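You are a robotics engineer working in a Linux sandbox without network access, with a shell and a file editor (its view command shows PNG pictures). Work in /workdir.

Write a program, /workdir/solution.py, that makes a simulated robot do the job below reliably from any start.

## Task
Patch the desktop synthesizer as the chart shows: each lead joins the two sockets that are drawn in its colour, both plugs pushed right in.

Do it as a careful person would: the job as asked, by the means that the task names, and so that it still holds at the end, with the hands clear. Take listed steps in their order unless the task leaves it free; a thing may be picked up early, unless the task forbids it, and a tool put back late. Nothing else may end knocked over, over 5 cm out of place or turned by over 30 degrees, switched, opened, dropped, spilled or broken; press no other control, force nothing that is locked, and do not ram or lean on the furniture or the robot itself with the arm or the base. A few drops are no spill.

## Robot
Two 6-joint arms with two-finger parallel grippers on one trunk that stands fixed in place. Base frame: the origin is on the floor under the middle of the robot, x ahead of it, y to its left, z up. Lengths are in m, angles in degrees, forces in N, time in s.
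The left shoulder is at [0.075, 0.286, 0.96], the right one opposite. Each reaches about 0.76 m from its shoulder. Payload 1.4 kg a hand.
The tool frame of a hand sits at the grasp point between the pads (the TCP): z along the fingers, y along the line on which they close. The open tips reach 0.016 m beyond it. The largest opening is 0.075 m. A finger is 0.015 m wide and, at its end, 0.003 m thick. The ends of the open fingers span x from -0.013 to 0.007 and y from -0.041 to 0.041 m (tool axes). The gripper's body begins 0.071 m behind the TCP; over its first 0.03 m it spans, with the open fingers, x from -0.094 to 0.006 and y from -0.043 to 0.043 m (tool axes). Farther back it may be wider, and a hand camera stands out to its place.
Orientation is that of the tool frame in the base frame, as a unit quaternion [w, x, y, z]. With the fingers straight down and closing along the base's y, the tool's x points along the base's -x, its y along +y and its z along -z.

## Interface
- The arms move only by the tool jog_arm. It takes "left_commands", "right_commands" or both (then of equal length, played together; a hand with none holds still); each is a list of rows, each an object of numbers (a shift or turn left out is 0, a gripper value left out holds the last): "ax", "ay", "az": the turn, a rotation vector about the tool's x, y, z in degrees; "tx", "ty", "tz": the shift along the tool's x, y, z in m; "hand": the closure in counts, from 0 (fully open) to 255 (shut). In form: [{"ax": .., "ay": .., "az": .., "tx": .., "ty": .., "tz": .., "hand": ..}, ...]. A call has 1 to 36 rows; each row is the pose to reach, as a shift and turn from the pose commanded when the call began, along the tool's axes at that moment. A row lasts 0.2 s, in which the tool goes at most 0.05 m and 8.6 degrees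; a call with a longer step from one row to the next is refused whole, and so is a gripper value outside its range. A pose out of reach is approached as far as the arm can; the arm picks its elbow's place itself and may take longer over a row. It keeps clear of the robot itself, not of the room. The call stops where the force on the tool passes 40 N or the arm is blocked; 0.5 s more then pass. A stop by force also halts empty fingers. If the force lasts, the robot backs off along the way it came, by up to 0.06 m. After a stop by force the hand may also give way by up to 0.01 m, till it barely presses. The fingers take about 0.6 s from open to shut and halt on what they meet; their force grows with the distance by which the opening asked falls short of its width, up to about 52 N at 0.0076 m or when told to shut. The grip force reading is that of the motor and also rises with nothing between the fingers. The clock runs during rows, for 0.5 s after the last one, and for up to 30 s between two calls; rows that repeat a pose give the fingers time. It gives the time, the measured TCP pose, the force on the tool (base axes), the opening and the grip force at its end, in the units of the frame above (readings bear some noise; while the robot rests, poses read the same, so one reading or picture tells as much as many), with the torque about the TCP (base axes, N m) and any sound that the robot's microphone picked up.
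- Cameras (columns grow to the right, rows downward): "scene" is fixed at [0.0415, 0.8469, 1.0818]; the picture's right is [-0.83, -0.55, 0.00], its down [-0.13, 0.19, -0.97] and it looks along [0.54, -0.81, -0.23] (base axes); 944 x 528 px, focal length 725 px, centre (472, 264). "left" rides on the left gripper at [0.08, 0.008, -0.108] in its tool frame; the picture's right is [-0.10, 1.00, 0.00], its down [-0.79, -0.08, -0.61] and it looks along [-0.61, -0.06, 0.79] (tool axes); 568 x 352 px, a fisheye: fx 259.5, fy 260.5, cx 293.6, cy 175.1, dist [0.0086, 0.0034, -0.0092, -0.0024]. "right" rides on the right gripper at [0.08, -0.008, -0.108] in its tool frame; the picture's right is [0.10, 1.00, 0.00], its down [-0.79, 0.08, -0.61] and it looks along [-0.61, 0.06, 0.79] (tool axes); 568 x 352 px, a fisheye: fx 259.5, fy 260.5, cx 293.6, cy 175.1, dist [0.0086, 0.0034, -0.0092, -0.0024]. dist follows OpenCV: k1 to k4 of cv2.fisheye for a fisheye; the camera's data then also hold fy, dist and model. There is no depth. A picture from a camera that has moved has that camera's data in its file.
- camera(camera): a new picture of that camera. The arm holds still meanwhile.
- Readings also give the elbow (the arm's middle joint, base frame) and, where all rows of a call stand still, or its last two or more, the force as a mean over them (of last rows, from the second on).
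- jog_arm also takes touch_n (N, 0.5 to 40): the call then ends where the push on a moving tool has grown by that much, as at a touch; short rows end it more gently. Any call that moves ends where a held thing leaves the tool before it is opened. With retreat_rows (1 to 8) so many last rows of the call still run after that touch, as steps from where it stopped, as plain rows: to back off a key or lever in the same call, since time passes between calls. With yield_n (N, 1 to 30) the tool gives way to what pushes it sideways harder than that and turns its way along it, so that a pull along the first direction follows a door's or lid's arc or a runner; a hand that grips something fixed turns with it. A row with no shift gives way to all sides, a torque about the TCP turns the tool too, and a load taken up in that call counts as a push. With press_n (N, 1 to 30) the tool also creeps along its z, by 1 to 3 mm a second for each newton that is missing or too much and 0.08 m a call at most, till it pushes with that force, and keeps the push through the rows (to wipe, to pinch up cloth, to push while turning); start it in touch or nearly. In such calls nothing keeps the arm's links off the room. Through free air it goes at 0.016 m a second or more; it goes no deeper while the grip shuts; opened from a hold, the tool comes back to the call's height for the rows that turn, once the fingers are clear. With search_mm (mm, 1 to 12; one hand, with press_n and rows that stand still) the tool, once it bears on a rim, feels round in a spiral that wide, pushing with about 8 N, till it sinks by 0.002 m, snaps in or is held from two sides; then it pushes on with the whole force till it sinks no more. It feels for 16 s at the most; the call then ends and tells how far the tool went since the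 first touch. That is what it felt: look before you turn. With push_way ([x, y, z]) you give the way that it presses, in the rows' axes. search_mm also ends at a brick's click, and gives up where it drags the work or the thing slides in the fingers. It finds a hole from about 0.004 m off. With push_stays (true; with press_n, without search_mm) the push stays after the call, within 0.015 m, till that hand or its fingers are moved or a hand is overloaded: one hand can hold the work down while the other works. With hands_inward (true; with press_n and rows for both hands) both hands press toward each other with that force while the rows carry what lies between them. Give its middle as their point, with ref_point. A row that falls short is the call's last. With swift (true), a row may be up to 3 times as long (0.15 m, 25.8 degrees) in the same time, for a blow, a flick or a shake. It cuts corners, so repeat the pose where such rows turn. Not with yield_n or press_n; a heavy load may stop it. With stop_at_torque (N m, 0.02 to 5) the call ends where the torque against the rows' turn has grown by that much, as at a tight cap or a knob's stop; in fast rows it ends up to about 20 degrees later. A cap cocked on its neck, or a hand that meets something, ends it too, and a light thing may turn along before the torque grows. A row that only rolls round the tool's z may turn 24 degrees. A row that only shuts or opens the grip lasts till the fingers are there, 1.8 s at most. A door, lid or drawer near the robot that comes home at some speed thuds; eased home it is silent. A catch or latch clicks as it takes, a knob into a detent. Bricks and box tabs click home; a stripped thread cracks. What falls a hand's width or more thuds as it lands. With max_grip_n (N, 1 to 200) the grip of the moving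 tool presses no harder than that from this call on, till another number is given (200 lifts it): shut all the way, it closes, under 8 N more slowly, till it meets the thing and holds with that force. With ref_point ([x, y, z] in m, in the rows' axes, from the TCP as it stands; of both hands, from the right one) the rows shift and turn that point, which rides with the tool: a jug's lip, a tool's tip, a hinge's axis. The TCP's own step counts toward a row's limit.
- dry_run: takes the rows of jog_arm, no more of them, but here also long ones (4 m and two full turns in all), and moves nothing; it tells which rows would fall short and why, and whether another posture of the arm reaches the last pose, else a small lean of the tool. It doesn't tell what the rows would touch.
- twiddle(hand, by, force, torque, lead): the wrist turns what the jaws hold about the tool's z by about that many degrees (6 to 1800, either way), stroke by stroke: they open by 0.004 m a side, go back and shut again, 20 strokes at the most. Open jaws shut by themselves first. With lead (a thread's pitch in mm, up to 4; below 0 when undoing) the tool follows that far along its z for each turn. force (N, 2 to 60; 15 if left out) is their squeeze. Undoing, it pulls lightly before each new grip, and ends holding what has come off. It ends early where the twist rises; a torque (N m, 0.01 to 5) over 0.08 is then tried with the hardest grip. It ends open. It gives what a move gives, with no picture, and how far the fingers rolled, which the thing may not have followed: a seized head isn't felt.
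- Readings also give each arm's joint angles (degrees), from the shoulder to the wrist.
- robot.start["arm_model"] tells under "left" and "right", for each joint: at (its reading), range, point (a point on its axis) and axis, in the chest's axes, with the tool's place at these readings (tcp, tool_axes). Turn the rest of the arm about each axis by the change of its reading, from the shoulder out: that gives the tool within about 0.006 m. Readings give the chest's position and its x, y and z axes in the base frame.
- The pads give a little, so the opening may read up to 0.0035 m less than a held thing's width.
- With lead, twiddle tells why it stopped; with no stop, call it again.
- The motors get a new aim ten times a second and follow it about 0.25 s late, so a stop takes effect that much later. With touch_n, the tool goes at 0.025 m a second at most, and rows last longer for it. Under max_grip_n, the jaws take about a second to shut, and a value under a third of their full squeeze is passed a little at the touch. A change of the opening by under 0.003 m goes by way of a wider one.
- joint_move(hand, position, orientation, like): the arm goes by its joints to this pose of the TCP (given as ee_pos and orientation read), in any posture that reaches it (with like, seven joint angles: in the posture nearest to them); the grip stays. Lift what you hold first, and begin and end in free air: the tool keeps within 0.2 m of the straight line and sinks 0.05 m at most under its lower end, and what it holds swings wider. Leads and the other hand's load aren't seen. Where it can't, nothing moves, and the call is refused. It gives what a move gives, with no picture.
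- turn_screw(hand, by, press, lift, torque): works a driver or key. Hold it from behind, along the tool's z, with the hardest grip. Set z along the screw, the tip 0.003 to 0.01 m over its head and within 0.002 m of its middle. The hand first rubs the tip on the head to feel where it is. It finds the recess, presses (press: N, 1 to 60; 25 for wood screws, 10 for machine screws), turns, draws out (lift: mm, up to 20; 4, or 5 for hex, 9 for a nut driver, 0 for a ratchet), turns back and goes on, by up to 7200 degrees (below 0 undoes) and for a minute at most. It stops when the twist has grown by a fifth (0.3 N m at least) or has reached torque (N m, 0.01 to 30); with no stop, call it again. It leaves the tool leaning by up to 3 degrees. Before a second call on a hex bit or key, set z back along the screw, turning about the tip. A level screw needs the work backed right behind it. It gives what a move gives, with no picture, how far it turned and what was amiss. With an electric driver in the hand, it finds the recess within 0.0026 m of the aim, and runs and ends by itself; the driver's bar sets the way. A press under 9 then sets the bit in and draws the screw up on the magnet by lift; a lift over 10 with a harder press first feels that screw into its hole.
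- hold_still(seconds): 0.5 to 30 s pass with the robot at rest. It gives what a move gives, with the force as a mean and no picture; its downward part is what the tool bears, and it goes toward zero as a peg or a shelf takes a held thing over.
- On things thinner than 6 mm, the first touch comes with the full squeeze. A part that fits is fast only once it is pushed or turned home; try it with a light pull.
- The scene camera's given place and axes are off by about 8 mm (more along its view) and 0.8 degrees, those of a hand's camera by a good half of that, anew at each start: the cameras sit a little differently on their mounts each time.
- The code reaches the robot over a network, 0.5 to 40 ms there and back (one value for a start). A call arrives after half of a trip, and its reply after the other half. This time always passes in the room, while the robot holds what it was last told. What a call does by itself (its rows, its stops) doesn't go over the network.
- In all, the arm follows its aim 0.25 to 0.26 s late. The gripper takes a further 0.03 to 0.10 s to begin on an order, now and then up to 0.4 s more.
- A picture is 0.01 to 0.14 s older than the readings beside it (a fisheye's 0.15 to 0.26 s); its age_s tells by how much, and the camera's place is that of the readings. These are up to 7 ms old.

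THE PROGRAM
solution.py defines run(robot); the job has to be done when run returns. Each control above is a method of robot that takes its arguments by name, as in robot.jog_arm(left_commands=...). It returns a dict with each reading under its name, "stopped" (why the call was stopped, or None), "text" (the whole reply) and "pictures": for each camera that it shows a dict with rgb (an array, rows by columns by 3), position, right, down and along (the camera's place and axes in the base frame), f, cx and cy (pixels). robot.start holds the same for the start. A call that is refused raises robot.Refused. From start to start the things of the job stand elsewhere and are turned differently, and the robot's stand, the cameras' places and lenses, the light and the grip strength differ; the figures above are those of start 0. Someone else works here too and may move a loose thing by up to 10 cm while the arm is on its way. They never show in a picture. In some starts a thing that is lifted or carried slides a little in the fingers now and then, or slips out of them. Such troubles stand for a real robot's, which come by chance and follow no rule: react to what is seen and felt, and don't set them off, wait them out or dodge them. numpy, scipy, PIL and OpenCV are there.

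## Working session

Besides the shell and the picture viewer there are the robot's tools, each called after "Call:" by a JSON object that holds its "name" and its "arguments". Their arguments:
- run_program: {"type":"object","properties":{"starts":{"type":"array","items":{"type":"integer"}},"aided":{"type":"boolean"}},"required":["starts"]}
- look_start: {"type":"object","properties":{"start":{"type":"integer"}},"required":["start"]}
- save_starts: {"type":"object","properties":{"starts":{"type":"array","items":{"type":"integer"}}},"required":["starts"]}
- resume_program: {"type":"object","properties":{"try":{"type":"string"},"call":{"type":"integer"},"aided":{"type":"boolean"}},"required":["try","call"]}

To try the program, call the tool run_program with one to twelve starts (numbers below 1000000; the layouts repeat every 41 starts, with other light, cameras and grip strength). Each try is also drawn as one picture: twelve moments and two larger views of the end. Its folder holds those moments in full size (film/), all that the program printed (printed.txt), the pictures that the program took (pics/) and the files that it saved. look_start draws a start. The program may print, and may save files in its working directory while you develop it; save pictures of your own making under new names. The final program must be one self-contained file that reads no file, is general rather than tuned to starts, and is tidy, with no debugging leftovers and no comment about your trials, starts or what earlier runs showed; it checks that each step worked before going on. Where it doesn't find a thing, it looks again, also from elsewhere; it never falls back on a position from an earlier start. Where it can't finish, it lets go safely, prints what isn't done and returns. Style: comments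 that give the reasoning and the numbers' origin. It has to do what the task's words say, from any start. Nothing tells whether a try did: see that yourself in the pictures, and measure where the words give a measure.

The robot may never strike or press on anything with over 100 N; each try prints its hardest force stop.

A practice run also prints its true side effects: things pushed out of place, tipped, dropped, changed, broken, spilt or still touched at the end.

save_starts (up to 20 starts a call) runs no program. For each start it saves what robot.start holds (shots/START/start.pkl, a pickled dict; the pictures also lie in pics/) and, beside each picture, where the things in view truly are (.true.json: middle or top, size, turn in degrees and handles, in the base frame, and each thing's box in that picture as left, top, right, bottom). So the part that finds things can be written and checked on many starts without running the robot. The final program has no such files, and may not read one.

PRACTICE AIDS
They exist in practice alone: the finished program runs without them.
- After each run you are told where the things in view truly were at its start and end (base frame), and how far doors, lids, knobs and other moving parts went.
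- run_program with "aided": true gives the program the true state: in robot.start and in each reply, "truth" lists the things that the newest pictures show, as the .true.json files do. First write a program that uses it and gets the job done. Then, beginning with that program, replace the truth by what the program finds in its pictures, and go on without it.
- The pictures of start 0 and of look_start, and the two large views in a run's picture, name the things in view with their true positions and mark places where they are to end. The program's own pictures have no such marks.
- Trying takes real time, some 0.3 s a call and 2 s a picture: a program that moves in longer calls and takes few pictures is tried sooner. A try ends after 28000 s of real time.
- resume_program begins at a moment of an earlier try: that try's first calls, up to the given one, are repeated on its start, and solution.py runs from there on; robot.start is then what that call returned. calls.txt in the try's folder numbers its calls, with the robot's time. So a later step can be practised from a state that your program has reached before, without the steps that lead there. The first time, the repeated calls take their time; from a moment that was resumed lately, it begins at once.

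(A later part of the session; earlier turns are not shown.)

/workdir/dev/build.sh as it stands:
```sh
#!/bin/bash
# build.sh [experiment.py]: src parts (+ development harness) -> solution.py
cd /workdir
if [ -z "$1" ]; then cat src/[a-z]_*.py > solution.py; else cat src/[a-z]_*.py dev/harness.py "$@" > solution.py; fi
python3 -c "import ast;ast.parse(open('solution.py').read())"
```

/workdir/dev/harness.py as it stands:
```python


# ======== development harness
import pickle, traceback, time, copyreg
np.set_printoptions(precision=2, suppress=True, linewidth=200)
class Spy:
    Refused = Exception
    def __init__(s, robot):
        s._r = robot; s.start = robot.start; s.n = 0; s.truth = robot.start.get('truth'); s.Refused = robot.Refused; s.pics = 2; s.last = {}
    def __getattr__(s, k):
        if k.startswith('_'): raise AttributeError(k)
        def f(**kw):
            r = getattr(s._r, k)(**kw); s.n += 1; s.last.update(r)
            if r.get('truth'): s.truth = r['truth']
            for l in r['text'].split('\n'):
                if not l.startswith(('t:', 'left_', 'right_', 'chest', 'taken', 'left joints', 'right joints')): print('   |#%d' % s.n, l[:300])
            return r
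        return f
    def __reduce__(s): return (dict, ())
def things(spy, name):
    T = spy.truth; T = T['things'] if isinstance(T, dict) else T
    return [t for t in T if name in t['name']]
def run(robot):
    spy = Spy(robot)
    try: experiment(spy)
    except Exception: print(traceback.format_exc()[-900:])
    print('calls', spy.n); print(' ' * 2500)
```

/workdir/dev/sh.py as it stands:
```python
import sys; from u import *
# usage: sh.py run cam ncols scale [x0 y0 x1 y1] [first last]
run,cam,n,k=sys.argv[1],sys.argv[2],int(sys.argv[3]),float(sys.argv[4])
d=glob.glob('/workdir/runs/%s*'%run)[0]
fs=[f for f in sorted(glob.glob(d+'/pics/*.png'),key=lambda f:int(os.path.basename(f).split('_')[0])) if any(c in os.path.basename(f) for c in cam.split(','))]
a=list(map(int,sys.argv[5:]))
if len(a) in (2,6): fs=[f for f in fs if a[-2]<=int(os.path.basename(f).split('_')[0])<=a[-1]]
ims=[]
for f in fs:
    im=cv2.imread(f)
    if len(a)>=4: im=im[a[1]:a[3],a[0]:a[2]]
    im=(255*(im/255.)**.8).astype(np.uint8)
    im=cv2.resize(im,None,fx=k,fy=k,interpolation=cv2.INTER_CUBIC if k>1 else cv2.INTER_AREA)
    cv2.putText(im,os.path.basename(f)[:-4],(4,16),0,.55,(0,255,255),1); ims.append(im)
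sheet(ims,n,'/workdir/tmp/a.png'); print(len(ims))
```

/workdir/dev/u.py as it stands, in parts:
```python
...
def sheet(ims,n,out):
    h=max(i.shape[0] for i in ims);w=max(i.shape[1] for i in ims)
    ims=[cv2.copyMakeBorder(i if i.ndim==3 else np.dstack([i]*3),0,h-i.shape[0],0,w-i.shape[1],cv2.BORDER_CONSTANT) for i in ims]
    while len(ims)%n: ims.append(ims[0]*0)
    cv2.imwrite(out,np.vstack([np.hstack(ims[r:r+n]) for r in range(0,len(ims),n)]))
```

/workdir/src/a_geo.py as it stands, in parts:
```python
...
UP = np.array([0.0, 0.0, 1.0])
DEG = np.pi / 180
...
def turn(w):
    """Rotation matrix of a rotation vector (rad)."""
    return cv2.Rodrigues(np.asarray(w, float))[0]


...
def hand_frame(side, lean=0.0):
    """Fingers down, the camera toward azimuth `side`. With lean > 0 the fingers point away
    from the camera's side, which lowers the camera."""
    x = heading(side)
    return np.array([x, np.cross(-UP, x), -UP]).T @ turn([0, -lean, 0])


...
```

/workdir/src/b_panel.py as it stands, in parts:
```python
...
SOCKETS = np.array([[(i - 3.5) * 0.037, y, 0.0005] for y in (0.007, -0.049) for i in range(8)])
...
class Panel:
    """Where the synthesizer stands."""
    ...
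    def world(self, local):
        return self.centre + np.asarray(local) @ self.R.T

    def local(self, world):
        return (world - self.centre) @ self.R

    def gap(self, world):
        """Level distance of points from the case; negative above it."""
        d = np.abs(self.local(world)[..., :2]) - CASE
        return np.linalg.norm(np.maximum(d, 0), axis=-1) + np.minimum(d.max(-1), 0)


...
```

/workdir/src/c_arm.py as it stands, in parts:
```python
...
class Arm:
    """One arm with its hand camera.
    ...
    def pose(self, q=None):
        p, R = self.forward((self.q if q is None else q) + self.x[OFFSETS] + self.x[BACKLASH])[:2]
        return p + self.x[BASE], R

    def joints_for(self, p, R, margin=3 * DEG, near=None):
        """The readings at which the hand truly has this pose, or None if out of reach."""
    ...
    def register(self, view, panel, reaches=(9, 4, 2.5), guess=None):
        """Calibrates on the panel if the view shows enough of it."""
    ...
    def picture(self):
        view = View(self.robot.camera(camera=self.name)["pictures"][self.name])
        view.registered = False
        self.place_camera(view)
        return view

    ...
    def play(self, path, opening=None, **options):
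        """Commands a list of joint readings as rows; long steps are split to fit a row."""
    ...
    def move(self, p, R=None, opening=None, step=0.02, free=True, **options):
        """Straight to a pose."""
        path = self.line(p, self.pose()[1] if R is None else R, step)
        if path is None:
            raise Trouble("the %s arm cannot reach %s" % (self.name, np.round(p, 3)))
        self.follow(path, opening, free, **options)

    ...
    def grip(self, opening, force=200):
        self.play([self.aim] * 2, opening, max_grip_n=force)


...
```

Call:
{"name": "run_program", "arguments": {"starts": [0], "aided": true}}

```text
start 0: the program ran to its end; ended at 46 s after 47 calls; force stops 0; side effects: pat red a is still touched; pat red lead is still touched; picture: runs/016_start0/film.png
truly, at the start (base frame, m): red patch lead middle [0.496, -0.104, 0.743]; red patch plug middle [0.345, -0.013, 0.745], turned -125.0 degrees; red patch plug middle [0.665, -0.151, 0.745], turned 89.0 degrees; blue patch lead middle [0.485, -0.085, 0.745]; blue patch plug middle [0.321, -0.154, 0.745], turned 115.0 degrees; blue patch plug middle [0.655, -0.034, 0.745], turned 106.0 degrees; green patch lead middle [0.49, -0.198, 0.743]; green patch plug middle [0.312, -0.195, 0.745], turned -86.0 degrees; green patch plug middle [0.668, -0.2, 0.745], turned 92.0 degrees; yellow patch lead middle [0.495, -0.235, 0.743]; yellow patch plug middle [0.317, -0.235, 0.745], turned -84.0 degrees; yellow patch plug middle [0.673, -0.235, 0.745], turned 95.0 degrees; purple patch lead middle [0.495, -0.26, 0.743]; purple patch plug middle [0.317, -0.26, 0.745], turned -84.0 degrees; purple patch plug middle [0.673, -0.26, 0.745], turned 95.0 degrees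; desktop synthesizer middle [0.49, 0.303, 0.767], turned -86.0 degrees
truly, at the end (base frame, m): red patch lead middle [0.569, 0.122, 0.813]; red patch plug middle [0.516, 0.209, 0.829], turned 4.0 degrees; red patch plug middle [0.576, -0.031, 0.746], turned 172.0 degrees; blue patch lead middle [0.484, -0.056, 0.747]; blue patch plug middle [0.334, -0.147, 0.745], turned 124.0 degrees; blue patch plug middle [0.652, -0.018, 0.747], turned 85.0 degrees; green patch lead middle [0.49, -0.198, 0.743]; green patch plug middle [0.312, -0.195, 0.745], turned -86.0 degrees; green patch plug middle [0.668, -0.2, 0.745], turned 92.0 degrees; yellow patch lead middle [0.495, -0.235, 0.743]; yellow patch plug middle [0.317, -0.235, 0.745], turned -84.0 degrees; yellow patch plug middle [0.673, -0.235, 0.745], turned 95.0 degrees; purple patch lead middle [0.495, -0.26, 0.743]; purple patch plug middle [0.317, -0.26, 0.745], turned -84.0 degrees; purple patch plug middle [0.673, -0.26, 0.745], turned 95.0 degrees; desktop synthesizer middle [0.49, 0.303, 0.767], turned -86.0 degrees
```

```bash
cd /workdir && cat runs/016*/printed.txt | tail -n +10 | cut -c1-250;  cd dev; python3 sh.py 016 left 6 .85 170 60 420 300 25 70
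```

```text
19  in tool [ 2.   2.9 14.5] tilt 91 81.0 lean -4.9 G local [ 305.6 -164.9   12.7] 25 2 [ 0.3 -1.3 -1.8] 0.01 52.7
21  in tool [ 6.7  2.8 11.6] tilt 65 -84.0 lean 21.6 G local [205.7 -48.7  41.1] 26 1 [ 4.  -2.3 -1.1] 0.01 52.1
24  in tool [ 6.2  3.6 10.3] tilt 65 -83.0 lean 21.9 G local [200.8 -48.2 -15.3] 33 0 [-0.8  0.6  0.6] 0.0109 4.5
26 (0.02, -0.018, 22) in tool [ 5.4  2.1 12.2] tilt 62 -85.0 lean 23.7 G local [196.1 -48.6 -15.7] 35 0 [ 2.6 -4.3 -2. ] 0.0109 4.8
28 (0.013, -0.01, 22) in tool [ 3.4  2.  14.2] tilt 49 -87.0 lean 23.6 G local [190.4 -48.3  -6.6] 36 1 [ 3.2 -3.3 -1.6] 0.0109 4.6
30 (0.007, -0.001, 22) in tool [ 2.   2.7 17.5] tilt 33 -86.0 lean 23.4 G local [182.9 -48.6   0.8] 36 2 [ 0.8 -3.2 -0.8] 0.0109 4.5
32 (0.002, 0.007, 22) in tool [-0.5  2.3 19.1] tilt 17 -86.0 lean 22.9 G local [174.  -47.8   8.4] 38 1 [ 2.8 -2.1 -1.9] 0.0109 4.2
34 (-0.001, 0.013, 22) in tool [-0.8  2.3 19.4] tilt 14 -86.0 lean 23.0 G local [172.6 -48.7  15.4] 37 3 [ 3.4 -3.7 -0.1] 0.0109 4.5
36 (-0.003, 0.019, 22) in tool [-1.3  2.6 20.8] tilt 10 -86.0 lean 23.0 G local [170.6 -48.9  19.6] 37 2 [ 3.3 -2.3 -0.6] 0.0109 4.5
38 (-0.003, 0.026, 22) in tool [-1.7  1.9 21.2] tilt 6 -86.0 lean 22.7 G local [167.  -49.   26.9] 37 3 [-1.1 -2.  -2.7] 0.0109 4.0
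40 (-0.003, 0.034, 22) in tool [-0.8  2.9 20.5] tilt 5 -86.0 lean 22.4 G local [168.2 -49.   34.5] 36 3 [ 0.8  0.  -2.5] 0.0109 4.2
42  in tool [-3.6  1.5 19.7] tilt 5 -86.0 lean 22.1 G local [166.  -47.6  33.8] 36 4 [-0.2 -0.2 -2.3] 0.01 52.0
44  in tool [-2.5  2.1 20.2] tilt 5 -85.0 lean 21.9 G local [169.6 -51.5  61.6] 33 2 [-0.2  0.1 -2.1] 0.01 52.1
46  in tool [-3.8  0.4 20.1] tilt 0 4.0 lean 26.8 G local [95.9 12.3 54.5] 90 15 [-2.6 -0.7  0.3] 0.01 51.8
calls 47
                                                                                                                                                                                                                                                          
13
```

View /workdir/tmp/a.png

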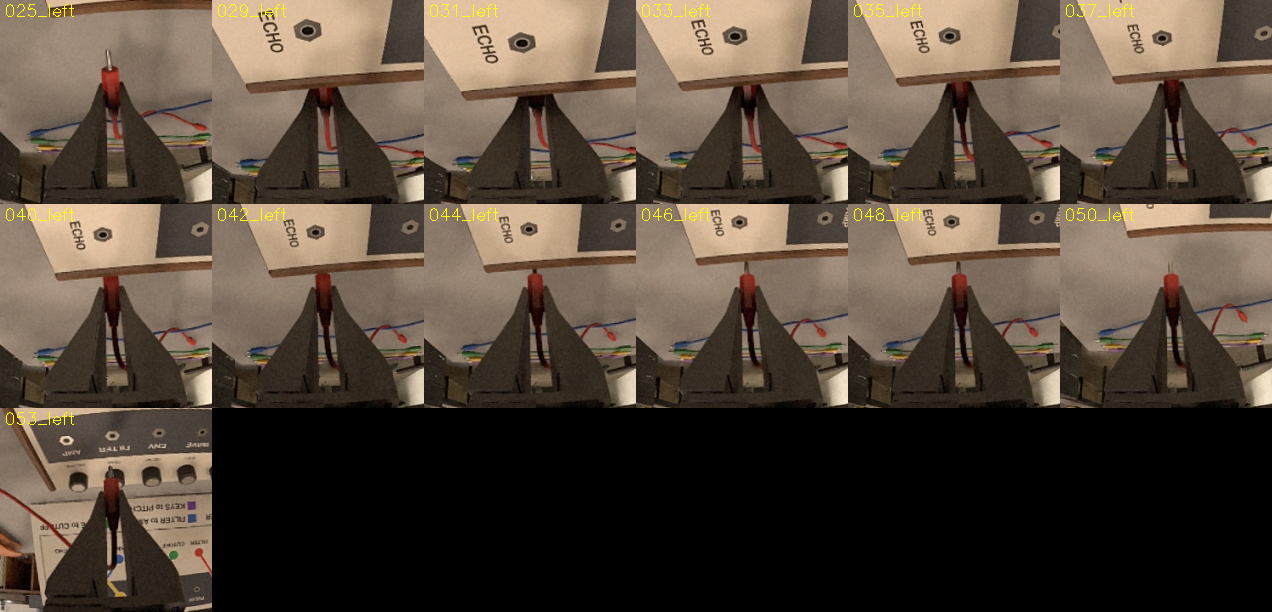

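```bash
cd /workdir && cat > dev/mkstate.sh <<'EOF'
#!/bin/bash
# mkstate.sh RUN -> dev/state.py
cd /workdir; python3 - "$1" <<'PY'
import sys,glob,base64,zlib
b=open(glob.glob('runs/%s*/state.pkl'%sys.argv[1])[0],'rb').read()
open('dev/state.py','w').write('import base64,zlib\nSTATE=zlib.decompress(base64.b64decode(%r))\n'%base64.b64encode(zlib.compress(b))+'''
def restore(robot):
    p,l=pickle.loads(STATE); P=Panel.__new__(Panel); P.__dict__=p; L=Arm.__new__(Arm); L.__dict__=l; L.robot=robot; return P,L
''')
PY
EOF
chmod +x dev/mkstate.sh; dev/mkstate.sh 016; cat > dev/x6.py <<'EOF'
def experiment(robot):
    P,L=restore(robot); L.picture()
    sy=things(robot,'synth')[0]; TP=Panel([*sy['centre'][:2],.78],sy['yaw']*DEG)
    W=lambda c:P.world(TP.local(np.array(c)))
    G=np.array([-.0038,0,.0201])+.026*np.array([np.sin(27*DEG),0,np.cos(27*DEG)])
    def tr(tag=''):
        v=L.picture(); L.register(v,P); p,Rm=L.pose(); out=None
        for t in things(robot,'red patch plug'):
            if np.linalg.norm(W(t['centre'])-p)<.06:
                out=t
                print(robot.n,tag,'in tool',((W(t['centre'])-p)@Rm*1e3).round(1),'true',((TP.local(np.array(t['centre']))-SOCKETS[6])*1e3).round(1),'tilt',t['tilt'],t['yaw'],'lean %.1f'%(np.arcsin(-Rm[2,0])/DEG),'tip',((P.local(p+Rm@G)-SOCKETS[6])*1e3).round(1),v.edges,v.holes,L.force,L.opening)
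        return out
    Rm=hand_frame(P.yaw-np.pi/2,27*DEG)
    def at(z,**k): L.move(P.world(SOCKETS[6]+[0,0,z])-Rm@G,Rm,**k)
    at(.012); tr(); at(.005); tr(); at(.002); tr()
    for z in (-.002,-.006,-.010,-.014,-.018,-.022,-.026,-.03):
        p,R1=L.pose(); L.play([L.joints_for(P.world(SOCKETS[6]+[0,0,z])-Rm@G,Rm,near=L.q)]*3); tr(str(z))
    robot.camera(camera='scene')
EOF
dev/build.sh dev/state.py dev/x6.py
```

```text
(no output)
```

Call:
{"name": "resume_program", "arguments": {"try": "016_start0", "call": 46, "aided": true}}

```text
start 0: the program ran to its end; ended at 58 s after 24 calls; force stops 0; side effects: pat red a is still touched; pat red lead is still touched; picture: runs/017_start0/film.png
truly, at the start (base frame, m): red patch lead middle [0.496, -0.104, 0.743]; red patch plug middle [0.345, -0.013, 0.745], turned -125.0 degrees; red patch plug middle [0.665, -0.151, 0.745], turned 89.0 degrees; blue patch lead middle [0.485, -0.085, 0.745]; blue patch plug middle [0.321, -0.154, 0.745], turned 115.0 degrees; blue patch plug middle [0.655, -0.034, 0.745], turned 106.0 degrees; green patch lead middle [0.49, -0.198, 0.743]; green patch plug middle [0.312, -0.195, 0.745], turned -86.0 degrees; green patch plug middle [0.668, -0.2, 0.745], turned 92.0 degrees; yellow patch lead middle [0.495, -0.235, 0.743]; yellow patch plug middle [0.317, -0.235, 0.745], turned -84.0 degrees; yellow patch plug middle [0.673, -0.235, 0.745], turned 95.0 degrees; purple patch lead middle [0.495, -0.26, 0.743]; purple patch plug middle [0.317, -0.26, 0.745], turned -84.0 degrees; purple patch plug middle [0.673, -0.26, 0.745], turned 95.0 degrees; desktop synthesizer middle [0.49, 0.303, 0.767], turned -86.0 degrees
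truly, at the end (base frame, m): red patch lead middle [0.568, 0.125, 0.8]; red patch plug middle [0.508, 0.211, 0.808], turned 4.0 degrees; red patch plug middle [0.576, -0.031, 0.746], turned 172.0 degrees; blue patch lead middle [0.484, -0.056, 0.747]; blue patch plug middle [0.334, -0.147, 0.745], turned 124.0 degrees; blue patch plug middle [0.652, -0.018, 0.747], turned 85.0 degrees; green patch lead middle [0.49, -0.198, 0.743]; green patch plug middle [0.312, -0.195, 0.745], turned -86.0 degrees; green patch plug middle [0.668, -0.2, 0.745], turned 92.0 degrees; yellow patch lead middle [0.495, -0.235, 0.743]; yellow patch plug middle [0.317, -0.235, 0.745], turned -84.0 degrees; yellow patch plug middle [0.673, -0.235, 0.745], turned 95.0 degrees; purple patch lead middle [0.495, -0.26, 0.743]; purple patch plug middle [0.317, -0.26, 0.745], turned -84.0 degrees; purple patch plug middle [0.673, -0.26, 0.745], turned 95.0 degrees; desktop synthesizer middle [0.49, 0.303, 0.767], turned -86.0 degrees
```

```bash
cd /workdir && cat runs/017*/printed.txt | cut -c1-250;  cd dev; python3 sh.py 017 left 6 2 235 85 335 205
```

```text
3  in tool [-5.1  0.2 20. ] true [-1.7  1.7 37.5] tilt 0 4.0 lean 26.9 tip [-1.6  0.5 10.8] 97 14 [ 1.  -0.6 -0.2] 0.01
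5  in tool [-3.6 -0.2 20.4] true [ 0.4  2.5 34.5] tilt 1 4.0 lean 27.7 tip [0.3 2.9 8.9] 96 14 [-2.5  1.2  1. ] 0.01
7  in tool [-4.   0.5 19.6] true [-0.7  1.6 32.5] tilt 0 4.0 lean 27.4 tip [-0.2  1.9  6. ] 95 15 [-0.2  0.   2.1] 0.01
9 -0.002 in tool [-4.1 -0.  20.2] true [ 0.5  3.5 32.5] tilt 1 4.0 lean 27.9 tip [0.5 3.6 6.4] 93 14 [-0.2  1.   1.3] 0.01
11 -0.006 in tool [-4.5  0.3 19.9] true [ 0.5  4.5 29.5] tilt 1 4.0 lean 27.9 tip [0.9 4.4 3. ] 92 15 [0.8 0.  1.6] 0.01
13 -0.01 in tool [-4.6  0.2 20.1] true [ 0.5  4.5 27.5] tilt 1 4.0 lean 27.9 tip [0.9 4.3 1.1] 93 14 [-0.4  0.5  3.3] 0.01
15 -0.014 in tool [-4.5  0.2 19.9] true [ 0.5  4.5 27.5] tilt 1 4.0 lean 28.0 tip [0.8 4.4 1. ] 93 15 [-1.4 -0.5  5.4] 0.01
17 -0.018 in tool [-4.4  0.2 19.7] true [ 0.5  4.5 27.5] tilt 1 4.0 lean 28.0 tip [0.9 4.6 0.9] 93 14 [-1.7 -0.1  8.4] 0.01
19 -0.022 in tool [-4.4  0.2 19.7] true [ 0.5  4.5 27.5] tilt 1 4.0 lean 28.1 tip [0.9 4.7 0.8] 93 15 [-2.3  0.  10.3] 0.01
21 -0.026 in tool [-4.4  0.3 19.7] true [ 0.5  4.5 27.5] tilt 1 4.0 lean 28.2 tip [0.9 4.7 0.8] 93 15 [-2.7  0.  12.2] 0.01
23 -0.03 in tool [-3.7  0.4 19.2] true [ 0.5  4.5 27.5] tilt 0 4.0 lean 28.4 tip [1.  5.7 0.8] 89 14 [-4.2  1.  13.7] 0.01
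calls 24
                                                                                                                                                                                                                                                          
13
```

View /workdir/tmp/a.png

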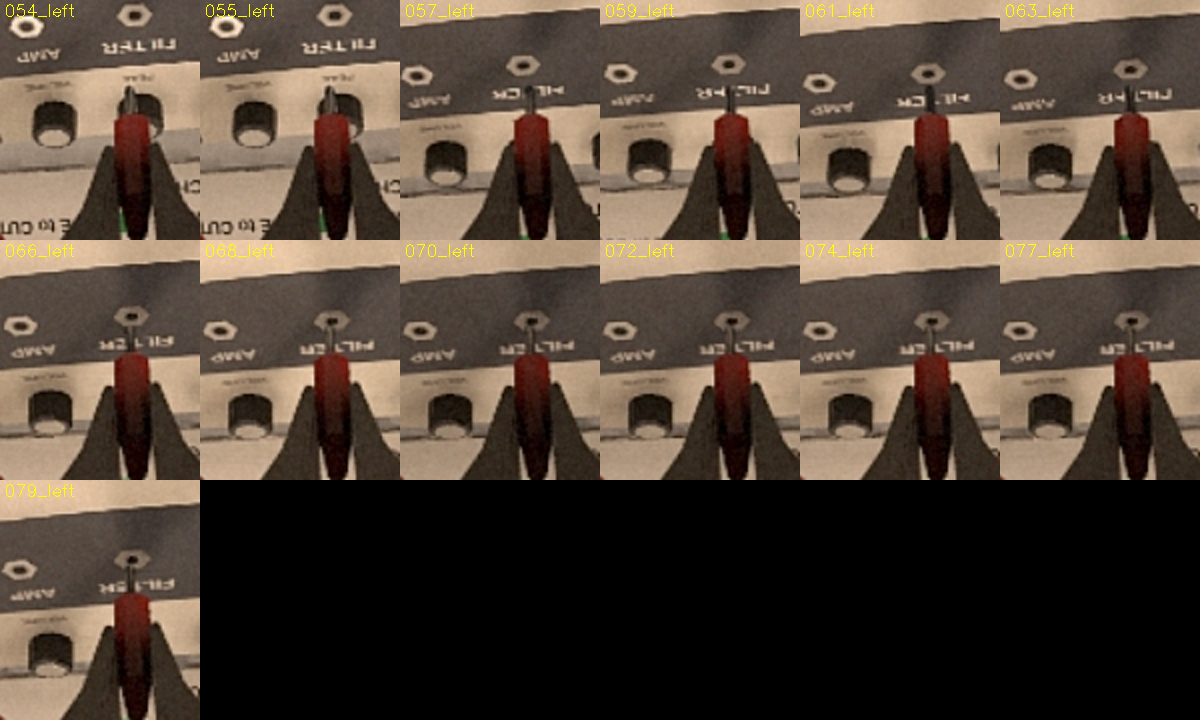

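```bash
cd /workdir && python3 - <<'EOF'
s=open('dev/x6.py').read()
i=s.index("    for z in (")
s=s[:i]+'''    L.play([L.joints_for(P.world(SOCKETS[6]+[0,0,-.004])-Rm@G,Rm,near=L.q)]*3); tr()
    r=L.play([L.aim]*3,press_n=15,search_mm=6,push_way=(-UP@Rm).tolist()); print(r['t']); tr('searched')
    robot.camera(camera='scene')
    L.aim=L.q.copy(); r=L.play([L.aim]*6,press_n=25,push_way=(-UP@Rm).tolist()); tr('pressed')
    L.grip(.022); tr('open'); L.aim=L.q.copy()
    p,R1=L.pose(); L.move(p-R1[:,2]*.02+UP*.01); tr(); L.move(p-R1[:,2]*.06+UP*.03); tr();  L.move(p-R1[:,2]*.12+UP*.05); tr()
    robot.camera(camera='scene')
'''
open('dev/x6.py','w').write(s)
EOF
dev/build.sh dev/state.py dev/x6.py
```

```text
(no output)
```

Call:
{"name": "resume_program", "arguments": {"try": "016_start0", "call": 46, "aided": true}}

```text
start 0: the program ran to its end; ended at 68 s after 10 calls; force stops 0; side effects: pat red a is still touched; picture: runs/018_start0/film.png
truly, at the start (base frame, m): red patch lead middle [0.496, -0.104, 0.743]; red patch plug middle [0.345, -0.013, 0.745], turned -125.0 degrees; red patch plug middle [0.665, -0.151, 0.745], turned 89.0 degrees; blue patch lead middle [0.485, -0.085, 0.745]; blue patch plug middle [0.321, -0.154, 0.745], turned 115.0 degrees; blue patch plug middle [0.655, -0.034, 0.745], turned 106.0 degrees; green patch lead middle [0.49, -0.198, 0.743]; green patch plug middle [0.312, -0.195, 0.745], turned -86.0 degrees; green patch plug middle [0.668, -0.2, 0.745], turned 92.0 degrees; yellow patch lead middle [0.495, -0.235, 0.743]; yellow patch plug middle [0.317, -0.235, 0.745], turned -84.0 degrees; yellow patch plug middle [0.673, -0.235, 0.745], turned 95.0 degrees; purple patch lead middle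 [0.495, -0.26, 0.743]; purple patch plug middle [0.317, -0.26, 0.745], turned -84.0 degrees; purple patch plug middle [0.673, -0.26, 0.745], turned 95.0 degrees; desktop synthesizer middle [0.49, 0.303, 0.767], turned -86.0 degrees
truly, at the end (base frame, m): red patch lead middle [0.572, 0.127, 0.794]; red patch plug middle [0.508, 0.212, 0.8], turned 3.0 degrees; red patch plug middle [0.576, -0.031, 0.746], turned 172.0 degrees; blue patch lead middle [0.484, -0.056, 0.747]; blue patch plug middle [0.334, -0.147, 0.745], turned 124.0 degrees; blue patch plug middle [0.652, -0.018, 0.747], turned 85.0 degrees; green patch lead middle [0.49, -0.198, 0.743]; green patch plug middle [0.312, -0.195, 0.745], turned -86.0 degrees; green patch plug middle [0.668, -0.2, 0.745], turned 92.0 degrees; yellow patch lead middle [0.495, -0.235, 0.743]; yellow patch plug middle [0.317, -0.235, 0.745], turned -84.0 degrees; yellow patch plug middle [0.673, -0.235, 0.745], turned 95.0 degrees; purple patch lead middle [0.495, -0.26, 0.743]; purple patch plug middle [0.317, -0.26, 0.745], turned -84.0 degrees; purple patch plug middle [0.673, -0.26, 0.745], turned 95.0 degrees; desktop synthesizer middle [0.49, 0.303, 0.767], turned -86.0 degrees
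```

```bash
cd /workdir && cat runs/018*/printed.txt | cut -c1-350;  cd dev; python3 sh.py 018 left 6 2 235 85 335 205
```

```text
3  in tool [-5.1  0.2 19.9] true [-1.7  1.7 37.5] tilt 0 4.0 lean 26.9 tip [-1.6  0.5 10.8] 97 14 [ 0.9 -0.3 -1.4] 0.01
5  in tool [-4.  -0.1 19.6] true [ 0.4  2.5 35.5] tilt 1 4.0 lean 27.6 tip [0.4 2.9 8.9] 96 15 [-4.1  1.8  0.8] 0.01
7  in tool [-3.4 -0.4 20.4] true [ 0.3  1.5 32.5] tilt 1 4.0 lean 27.5 tip [0. 2. 7.] 95 14 [0.5 0.3 2.5] 0.01
9  in tool [-3.8  0.3 20.4] true [-0.7  1.6 27.5] tilt 0 4.0 lean 27.2 tip [-0.4  1.6  1.8] 95 15 [-1.  -1.   0.1] 0.01
   |#10 the left tool went since the first touch: [0.0028, 0.0012, -0.0076]
   |#10 stopped in row 3 (left hand): it sank and bears again, or is held from two sides; the commanded pose is now the measured one
Traceback (most recent call last):
  File "solution.py", line 537, in run
    try: experiment(spy)
         ~~~~~~~~~~^^^^^
  File "solution.py", line 561, in experiment
    r=L.play([L.aim]*3,press_n=15,search_mm=6,push_way=(-UP@Rm).tolist()); print(r['t']); tr('searched')
  File "solution.py", line 449, in play
    raise Trouble("the %s arm was stopped: %s" % (self.name, reply["stopped"] or "out of reach"))
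<run_path>.Trouble: the left arm was stopped: stopped in row 3 (left hand): it sank and bears again, or is held from two sides; the commanded pose is now the measured one

calls 10
                                                                                                                                                                                                                                                                                                                                                              
6
```

View /workdir/tmp/a.png

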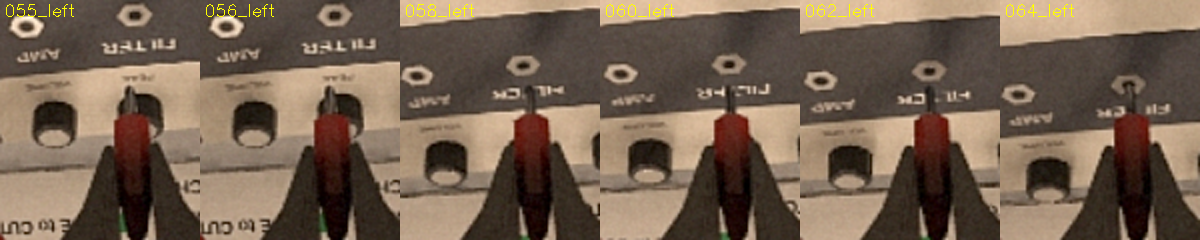

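```bash
cd /workdir && python3 - <<'EOF'
s=open('dev/x6.py').read()
i=s.index("    r=L.play([L.aim]*3,press_n=15")
s=s[:i]+'''    try: L.play([L.aim]*3,press_n=15,search_mm=6,push_way=(-UP@Rm).tolist())
    except Trouble: pass
    print(robot.last['t']); tr('searched')
    p0,R0=L.pose()
    for dz in (.01,.02,.03,.04,.05):
        L.play([L.joints_for(p0-UP*dz,R0,near=L.q)]*3); tr(str(dz))
    robot.camera(camera='scene')
    L.play([L.q]*3); tr('relaxed')
    L.grip(.022); tr('open'); L.aim=L.q.copy()
    p,R1=L.pose(); L.move(p-R1[:,2]*.02+UP*.01); tr(); L.move(p-R1[:,2]*.06+UP*.03); tr();  L.move(p-R1[:,2]*.12+UP*.05); tr()
    robot.camera(camera='scene')
'''
open('dev/x6.py','w').write(s)
EOF
dev/build.sh dev/state.py dev/x6.py
```

```text
(no output)
```

Call:
{"name": "resume_program", "arguments": {"try": "016_start0", "call": 46, "aided": true}}

```text
start 0: the program ran to its end; ended at 70 s after 33 calls; force stops 0; side effects: none; picture: runs/019_start0/film.png
truly, at the start (base frame, m): red patch lead middle [0.496, -0.104, 0.743]; red patch plug middle [0.345, -0.013, 0.745], turned -125.0 degrees; red patch plug middle [0.665, -0.151, 0.745], turned 89.0 degrees; blue patch lead middle [0.485, -0.085, 0.745]; blue patch plug middle [0.321, -0.154, 0.745], turned 115.0 degrees; blue patch plug middle [0.655, -0.034, 0.745], turned 106.0 degrees; green patch lead middle [0.49, -0.198, 0.743]; green patch plug middle [0.312, -0.195, 0.745], turned -86.0 degrees; green patch plug middle [0.668, -0.2, 0.745], turned 92.0 degrees; yellow patch lead middle [0.495, -0.235, 0.743]; yellow patch plug middle [0.317, -0.235, 0.745], turned -84.0 degrees; yellow patch plug middle [0.673, -0.235, 0.745], turned 95.0 degrees; purple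 patch lead middle [0.495, -0.26, 0.743]; purple patch plug middle [0.317, -0.26, 0.745], turned -84.0 degrees; purple patch plug middle [0.673, -0.26, 0.745], turned 95.0 degrees; desktop synthesizer middle [0.49, 0.303, 0.767], turned -86.0 degrees
truly, at the end (base frame, m): red patch lead middle [0.568, 0.126, 0.793]; red patch plug middle [0.505, 0.211, 0.794], turned 3.0 degrees; red patch plug middle [0.576, -0.031, 0.746], turned 172.0 degrees; blue patch lead middle [0.484, -0.056, 0.747]; blue patch plug middle [0.334, -0.147, 0.745], turned 124.0 degrees; blue patch plug middle [0.652, -0.018, 0.747], turned 85.0 degrees; green patch lead middle [0.49, -0.198, 0.743]; green patch plug middle [0.312, -0.195, 0.745], turned -86.0 degrees; green patch plug middle [0.668, -0.2, 0.745], turned 92.0 degrees; yellow patch lead middle [0.495, -0.235, 0.743]; yellow patch plug middle [0.317, -0.235, 0.745], turned -84.0 degrees; yellow patch plug middle [0.673, -0.235, 0.745], turned 95.0 degrees; purple patch lead middle [0.495, -0.26, 0.743]; purple patch plug middle [0.317, -0.26, 0.745], turned -84.0 degrees; purple patch plug middle [0.673, -0.26, 0.745], turned 95.0 degrees; desktop synthesizer middle [0.49, 0.303, 0.767], turned -86.0 degrees
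```

```bash
cd /workdir && cat runs/019*/printed.txt | cut -c1-250;  cd dev; python3 sh.py 019 left 8 1.5 235 65 335 205 62 100
```

```text
3  in tool [-4.8  0.2 19.3] true [-1.7  1.7 38.5] tilt 0 4.0 lean 26.8 tip [-1.6  1.1 11.3] 96 14 [ 6.4 -1.5 -1.7] 0.01
5  in tool [-4.1 -0.1 20.3] true [ 0.4  2.5 34.5] tilt 1 4.0 lean 27.6 tip [0.4 2.5 8.6] 96 14 [-4.2  1.7  0.7] 0.01
7  in tool [-3.9 -0.5 20.8] true [ 0.3  1.5 31.5] tilt 1 4.0 lean 27.5 tip [-0.1  1.3  6.1] 95 15 [-0.7 -0.9  0.7] 0.01
9  in tool [-4.   0.1 20.6] true [-0.7  1.6 26.5] tilt 0 4.0 lean 27.4 tip [-0.6  1.4  0.8] 95 15 [-1.4 -0.6  0.7] 0.01
   |#10 the left tool went since the first touch: [-0.0008, -0.0004, -0.0126]
   |#10 heard: snap
   |#10 stopped in row 3 (left hand): it sank and bears again, or is held from two sides; the commanded pose is now the measured one
56.2
11 searched in tool [-4.2 -0.2 20.1] true [ 0.3  1.5 13.5] tilt 1 4.0 lean 27.4 tip [ -0.1   1.4 -12.6] 94 13 [-0.7 -0.4  0.6] 0.01
13 0.01 in tool [-4.1 -0.2 20. ] true [ 0.3  1.5 13.5] tilt 1 4.0 lean 27.6 tip [ -0.1   1.6 -12.7] 96 14 [-0.9  0.6  7.5] 0.01
15 0.02 in tool [-3.9 -0.2 19.8] true [ 0.3  1.5 13.5] tilt 1 4.0 lean 27.7 tip [ -0.1   1.9 -12.9] 96 14 [-3.3 -0.3 13.2] 0.01
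17 0.03 in tool [-3.7 -0.2 19.6] true [ 0.3  1.5 13.5] tilt 1 4.0 lean 27.8 tip [ -0.1   2.3 -12.9] 94 12 [-5.8  1.7 18.3] 0.01
19 0.04 in tool [-3.2 -0.  19.3] true [ 0.3  1.5 13.5] tilt 2 4.0 lean 28.1 tip [ -0.1   2.9 -12.9] 95 13 [-8.   0.4 23.4] 0.01
21 0.05 in tool [-2.8 -0.3 19. ] true [ 0.4  2.5 13.5] tilt 4 4.0 lean 28.7 tip [ -0.4   4.7 -13. ] 86 13 [-12.7   2.5  28.2] 0.01
24 relaxed in tool [-3.1 -0.5 19.8] true [ 0.4  2.5 13.5] tilt 4 4.0 lean 28.6 tip [ -0.6   4.1 -12.4] 92 7 [-1.9  0.5  3.7] 0.0099
26 open in tool [-2.2 -0.4 19.2] true [ 0.3  1.5 13.5] tilt 1 3.0 lean 28.6 tip [ -0.5   4.1 -12.5] 94 9 [-0.4  0.1  0.1] 0.0219
28  in tool [-0.3 -0.5 41.2] true [ 0.3  1.5 13.5] tilt 1 3.0 lean 28.4 tip [-0.3 -4.8  7.8] 100 14 [ 2.3 -1.3 -1.4] 0.0219
calls 33
                                                                                                                                                                                                                                                          
13
```

View /workdir/tmp/a.png

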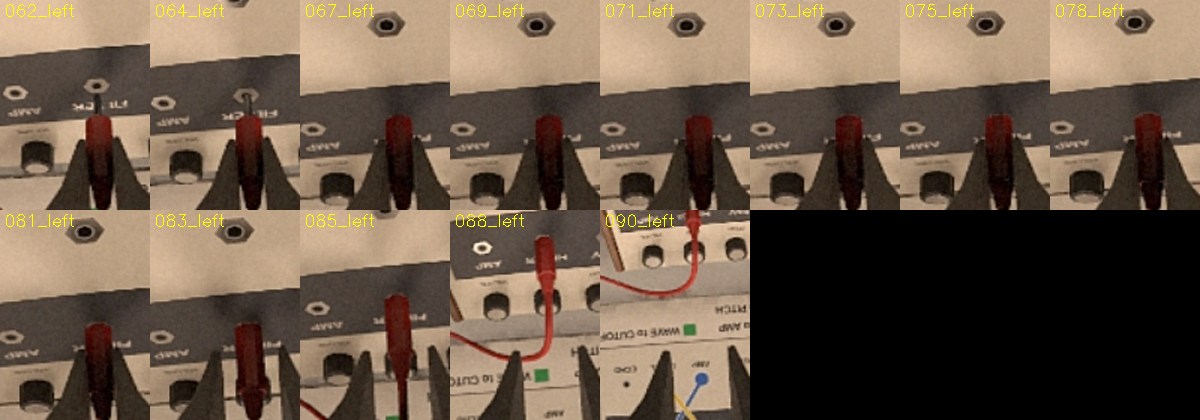

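```bash
cd /workdir && python3 -c "
import cv2,glob,numpy as np
f=sorted(glob.glob('runs/019_start0/pics/*scene.png'))
a=cv2.imread(f[-1])
a=(255*(a/255.)**.6).astype(np.uint8)
cv2.imwrite('tmp/a.png',cv2.resize(a[200:480,250:750],None,fx=1.8,fy=1.8,interpolation=cv2.INTER_CUBIC))"
```

```text
(no output)
```

View /workdir/tmp/a.png

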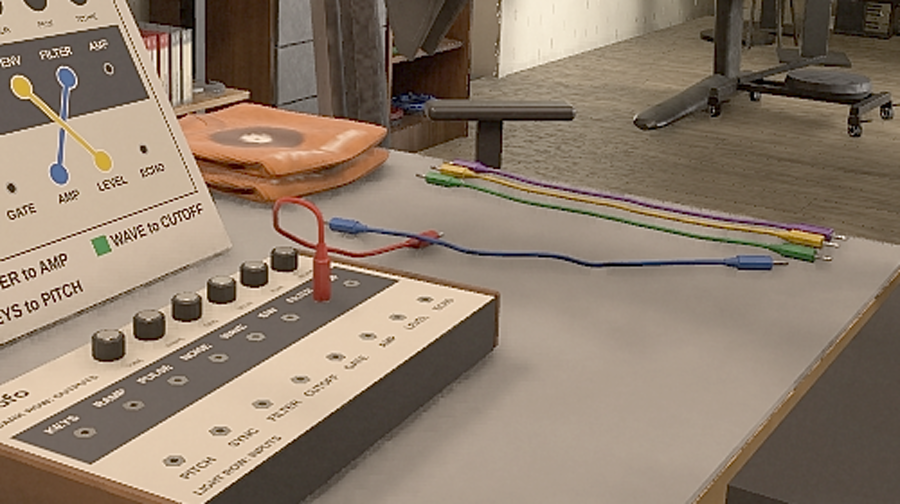

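```bash
cd /workdir && cat > dev/lay.py <<'EOF'
import pickle,json,glob,sys,numpy as np
src=''.join(open(f).read() for f in sorted(glob.glob('/workdir/src/[a-z]_*.py'))); exec(src)
np.set_printoptions(precision=2,suppress=True,linewidth=200)
class Fake:
    def __init__(s,n): s.start=pickle.load(open('/workdir/shots/%d/start.pkl'%n,'rb'))
def truth(n):
    out={}
    for f in glob.glob('/workdir/shots/%d/pics/*.true.json'%n):
        d=json.load(open(f)); d=d['things'] if isinstance(d,dict) else d
        for t in d: out[(t['name'],tuple(t['centre']))]=t
    return list(out.values())
def true_panel(n):
    sy=[t for t in truth(n) if 'synth' in t['name']][0]; return Panel([*sy['centre'][:2],.7815],sy['yaw']*DEG)
EOF
cat > dev/t_lay.py <<'EOF'
from lay import *
for n in range(41):
    T=truth(n); P=true_panel(n); r=Fake(n); L=Arm(r,'left'); R=Arm(r,'right')
    pl=np.array([t['centre'] for t in T if 'plug' in t['name']]); near=pl[pl[:,0]<pl[:,0].mean()]
    edge=np.median(near[:,0])-.05
    fl,fr=P.world([-.168,-.085,0]),P.world([.168,-.085,0])
    ok=''
    for s in (-1,1):
        best=None
        for roll in (0,10,20,-10,-20):
            Rm=hand_frame(P.yaw+(0 if s<0 else np.pi)+s*10*DEG,22*DEG)@turn([roll*DEG,0,0])
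            if all(L.joints_for(P.world([s*(.168+d),-.07,z]),Rm) is not None for d,z in((.034,-.01),(0,.05),(.034,.06))): best=roll;break
        ok+=' %s'%best
    ins=''.join('y' if all(L.joints_for(P.world(SOCKETS[k]+[0,-.01,z]),hand_frame(P.yaw-np.pi/2,25*DEG)) is not None for z in(0,.12)) else 'N' for k in (0,6,8,14))
    nl=sum(L.joints_for(c+[0,0,.06],hand_frame(np.pi,0)) is not None for c in near)
    print(n,'c',P.centre[:2],'yaw %.0f'%(P.yaw/DEG),'edge %.2f'%edge,'room L %.2f R %.2f'%(fl[0]-edge,fr[0]-edge),'gap %.2f'%P.gap(pl).min(),'nearY %.2f..%.2f'%(near[:,1].min(),near[:,1].max()),'pivot',ok,ins,'reach',nl,'sh',L.points[1][:3])
EOF
cd dev && python3 t_lay.py
```

```text
0 c [0.49 0.3 ] yaw -86 edge 0.27 room L 0.13 R 0.15 gap 0.16 nearY -0.26..-0.01 pivot  0 0 yyyy reach 1 sh [0.07 0.29 0.96]
1 c [0.4 0.3] yaw -68 edge 0.17 room L 0.09 R 0.21 gap 0.30 nearY -0.26..-0.14 pivot  0 0 yyyy reach 2 sh [0.07 0.28 0.96]
2 c [0.56 0.26] yaw -86 edge 0.32 room L 0.14 R 0.17 gap 0.16 nearY -0.26..-0.01 pivot  0 0 yyyy reach 1 sh [0.07 0.29 0.96]
3 c [0.48 0.3 ] yaw -76 edge 0.22 room L 0.14 R 0.22 gap 0.23 nearY -0.27..-0.15 pivot  0 0 yyyy reach 1 sh [0.07 0.29 0.96]
4 c [0.56 0.3 ] yaw -101 edge 0.36 room L 0.15 R 0.08 gap 0.22 nearY -0.26..-0.08 pivot  0 0 yyyy reach 1 sh [0.07 0.29 0.96]
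5 c [0.43 0.28] yaw -109 edge 0.22 room L 0.18 R 0.07 gap 0.18 nearY -0.26..-0.09 pivot  0 0 yyyy reach 2 sh [0.07 0.29 0.96]
6 c [0.42 0.37] yaw -81 edge 0.22 room L 0.10 R 0.15 gap 0.19 nearY -0.16..-0.01 pivot  0 0 yyyy reach 5 sh [0.08 0.29 0.96]
7 c [0.57 0.3 ] yaw -72 edge 0.32 room L 0.12 R 0.22 gap 0.29 nearY -0.26..-0.13 pivot  0 0 yyyy reach 0 sh [0.07 0.29 0.96]
8 c [0.52 0.24] yaw -75 edge 0.27 room L 0.13 R 0.21 gap 0.14 nearY -0.26..-0.07 pivot  0 0 yyyy reach 1 sh [0.07 0.29 0.96]
9 c [0.54 0.28] yaw -87 edge 0.26 room L 0.19 R 0.21 gap 0.23 nearY -0.26..-0.07 pivot  0 0 yyyy reach 1 sh [0.07 0.29 0.96]
10 c [0.44 0.42] yaw -85 edge 0.20 room L 0.15 R 0.18 gap 0.22 nearY -0.17..0.03 pivot  0 0 yyyy reach 5 sh [0.08 0.29 0.96]
11 c [0.55 0.21] yaw -81 edge 0.32 room L 0.13 R 0.18 gap 0.20 nearY -0.36..-0.13 pivot  0 0 yyyy reach 0 sh [0.07 0.28 0.96]
12 c [0.46 0.43] yaw -103 edge 0.22 room L 0.19 R 0.12 gap 0.26 nearY -0.16..-0.02 pivot  0 0 yyyy reach 5 sh [0.08 0.29 0.96]
13 c [0.52 0.25] yaw -85 edge 0.32 room L 0.10 R 0.13 gap 0.14 nearY -0.26..-0.04 pivot  0 0 yyyy reach 1 sh [0.07 0.29 0.96]
14 c [0.56 0.28] yaw -102 edge 0.32 room L 0.20 R 0.13 gap 0.25 nearY -0.26..-0.13 pivot  0 0 yyyy reach 0 sh [0.07 0.29 0.96]
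15 c [0.4  0.29] yaw -103 edge 0.22 room L 0.14 R 0.07 gap 0.20 nearY -0.26..-0.06 pivot  0 0 yyyy reach 1 sh [0.07 0.29 0.96]
16 c [0.53 0.33] yaw -107 edge 0.31 room L 0.18 R 0.09 gap 0.22 nearY -0.21..-0.04 pivot  0 0 yyyy reach 2 sh [0.07 0.29 0.96]
17 c [0.53 0.27] yaw -95 edge 0.29 room L 0.17 R 0.14 gap 0.25 nearY -0.32..-0.12 pivot  0 0 yyyy reach 0 sh [0.07 0.29 0.96]
18 c [0.44 0.28] yaw -98 edge 0.22 room L 0.16 R 0.12 gap 0.26 nearY -0.31..-0.13 pivot  0 0 yyyy reach 1 sh [0.07 0.29 0.96]
19 c [0.45 0.34] yaw -102 edge 0.22 room L 0.19 R 0.12 gap 0.15 nearY -0.16..0.01 pivot  0 0 yyyy reach 5 sh [0.08 0.29 0.96]
20 c [0.44 0.3 ] yaw -77 edge 0.22 room L 0.10 R 0.18 gap 0.22 nearY -0.26..-0.06 pivot  0 0 yyyy reach 2 sh [0.07 0.29 0.96]
21 c [0.54 0.31] yaw -78 edge 0.32 room L 0.10 R 0.17 gap 0.19 nearY -0.26..-0.15 pivot  0 0 yyyy reach 0 sh [0.07 0.29 0.96]
22 c [0.48 0.41] yaw -90 edge 0.27 room L 0.13 R 0.13 gap 0.26 nearY -0.16..0.01 pivot  0 0 yyyy reach 3 sh [0.08 0.29 0.96]
23 c [0.53 0.2 ] yaw -77 edge 0.32 room L 0.09 R 0.16 gap 0.17 nearY -0.31..-0.17 pivot  0 0 yyyy reach 0 sh [0.07 0.29 0.96]
24 c [0.5 0.3] yaw -83 edge 0.25 room L 0.15 R 0.19 gap 0.13 nearY -0.21..-0.04 pivot  0 0 yyyy reach 3 sh [0.07 0.29 0.96]
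25 c [0.56 0.3 ] yaw -67 edge 0.37 room L 0.05 R 0.18 gap 0.15 nearY -0.21..-0.02 pivot  0 0 yyyy reach 1 sh [0.08 0.29 0.96]Traceback (most recent call last):
  File "/workdir/dev/t_lay.py", line 3, in <module>
    T=truth(n); P=true_panel(n); r=Fake(n); L=Arm(r,'left'); R=Arm(r,'right')
                  ~~~~~~~~~~^^^
  File "/workdir/dev/lay.py", line 13, in true_panel
    sy=[t for t in truth(n) if 'synth' in t['name']][0]; return Panel([*sy['centre'][:2],.7815],sy['yaw']*DEG)
       ~~~~~~~~~~~~~~~~~~~~~~~~~~~~~~~~~~~~~~~~~~~~~^^^
IndexError: list index out of range
```

```bash
cd /workdir/dev && ls ../shots/26/pics; cat ../shots/26/pics/*scene.true.json | python3 -c "
import json,sys
d=json.load(sys.stdin)
d=d['things'] if isinstance(d,dict) else d
print([t['name'] for t in d])"; sed -i 's/for n in range(41):/for n in range(27,41):\n    if not any("synth" in t["name"] for t in truth(n)): print(n,"no synth"); continue/' t_lay.py; python3 t_lay.py | cut -c1-110; python3 - <<'EOF'
from u import *
ims=[]
for n in (26,25,12,22,1,15):
    im=cv2.imread('/workdir/shots/%d/pics/000_scene.png'%n); im=(255*(im/255.)**.7).astype(np.uint8); ims.append(cv2.resize(im,None,fx=.62,fy=.62,interpolation=cv2.INTER_AREA))
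sheet(ims,2,'/workdir/tmp/a.png')
EOF
```

```text
000_left.json
000_left.png
000_left.true.json
000_right.json
000_right.png
000_right.true.json
000_scene.json
000_scene.png
000_scene.true.json
['red patch lead', 'red patch plug', 'red patch plug', 'blue patch lead', 'blue patch plug', 'blue patch plug', 'green patch lead', 'green patch plug', 'green patch plug', 'yellow patch lead', 'yellow patch plug', 'yellow patch plug', 'purple patch lead', 'purple patch plug', 'purple patch plug']
27 c [0.54 0.21] yaw -87 edge 0.27 room L 0.18 R 0.19 gap 0.27 nearY -0.36..-0.18 pivot  0 0 yyyy reach 0 sh [
28 c [0.46 0.3 ] yaw -96 edge 0.21 room L 0.19 R 0.15 gap 0.28 nearY -0.26..-0.14 pivot  0 0 yyyy reach 1 sh [
29 c [0.55 0.19] yaw -84 edge 0.27 room L 0.18 R 0.21 gap 0.20 nearY -0.36..-0.13 pivot  0 0 yyyy reach 1 sh [
30 no synth
31 c [0.54 0.32] yaw -79 edge 0.31 room L 0.12 R 0.18 gap 0.25 nearY -0.26..-0.10 pivot  0 0 yyyy reach 1 sh [
32 c [0.48 0.29] yaw -93 edge 0.27 room L 0.14 R 0.12 gap 0.19 nearY -0.21..-0.07 pivot  0 0 yyyy reach 2 sh [
33 c [0.51 0.21] yaw -78 edge 0.31 room L 0.09 R 0.16 gap 0.19 nearY -0.31..-0.14 pivot  0 0 yyyy reach 0 sh [
34 c [0.53 0.29] yaw -114 edge 0.32 room L 0.21 R 0.07 gap 0.22 nearY -0.21..-0.08 pivot  0 0 yyyy reach 2 sh 
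35 c [0.47 0.32] yaw -95 edge 0.22 room L 0.19 R 0.16 gap 0.15 nearY -0.26..-0.10 pivot  0 0 yyyy reach 1 sh [
36 c [0.43 0.34] yaw -94 edge 0.22 room L 0.14 R 0.12 gap 0.28 nearY -0.21..-0.10 pivot  0 0 yyyy reach 3 sh [
37 c [0.52 0.28] yaw -82 edge 0.26 room L 0.15 R 0.20 gap 0.13 nearY -0.26..-0.10 pivot  0 0 yyyy reach 1 sh [
38 c [0.51 0.27] yaw -72 edge 0.27 room L 0.11 R 0.21 gap 0.28 nearY -0.31..-0.18 pivot  0 0 yyyy reach 0 sh [
39 c [0.46 0.3 ] yaw -79 edge 0.27 room L 0.08 R 0.14 gap 0.25 nearY -0.26..-0.11 pivot  0 0 yyyy reach 1 sh [
40 c [0.51 0.2 ] yaw -74 edge 0.32 room L 0.07 R 0.16 gap 0.19 nearY -0.31..-0.12 pivot  0 0 yyyy reach 1 sh [
```

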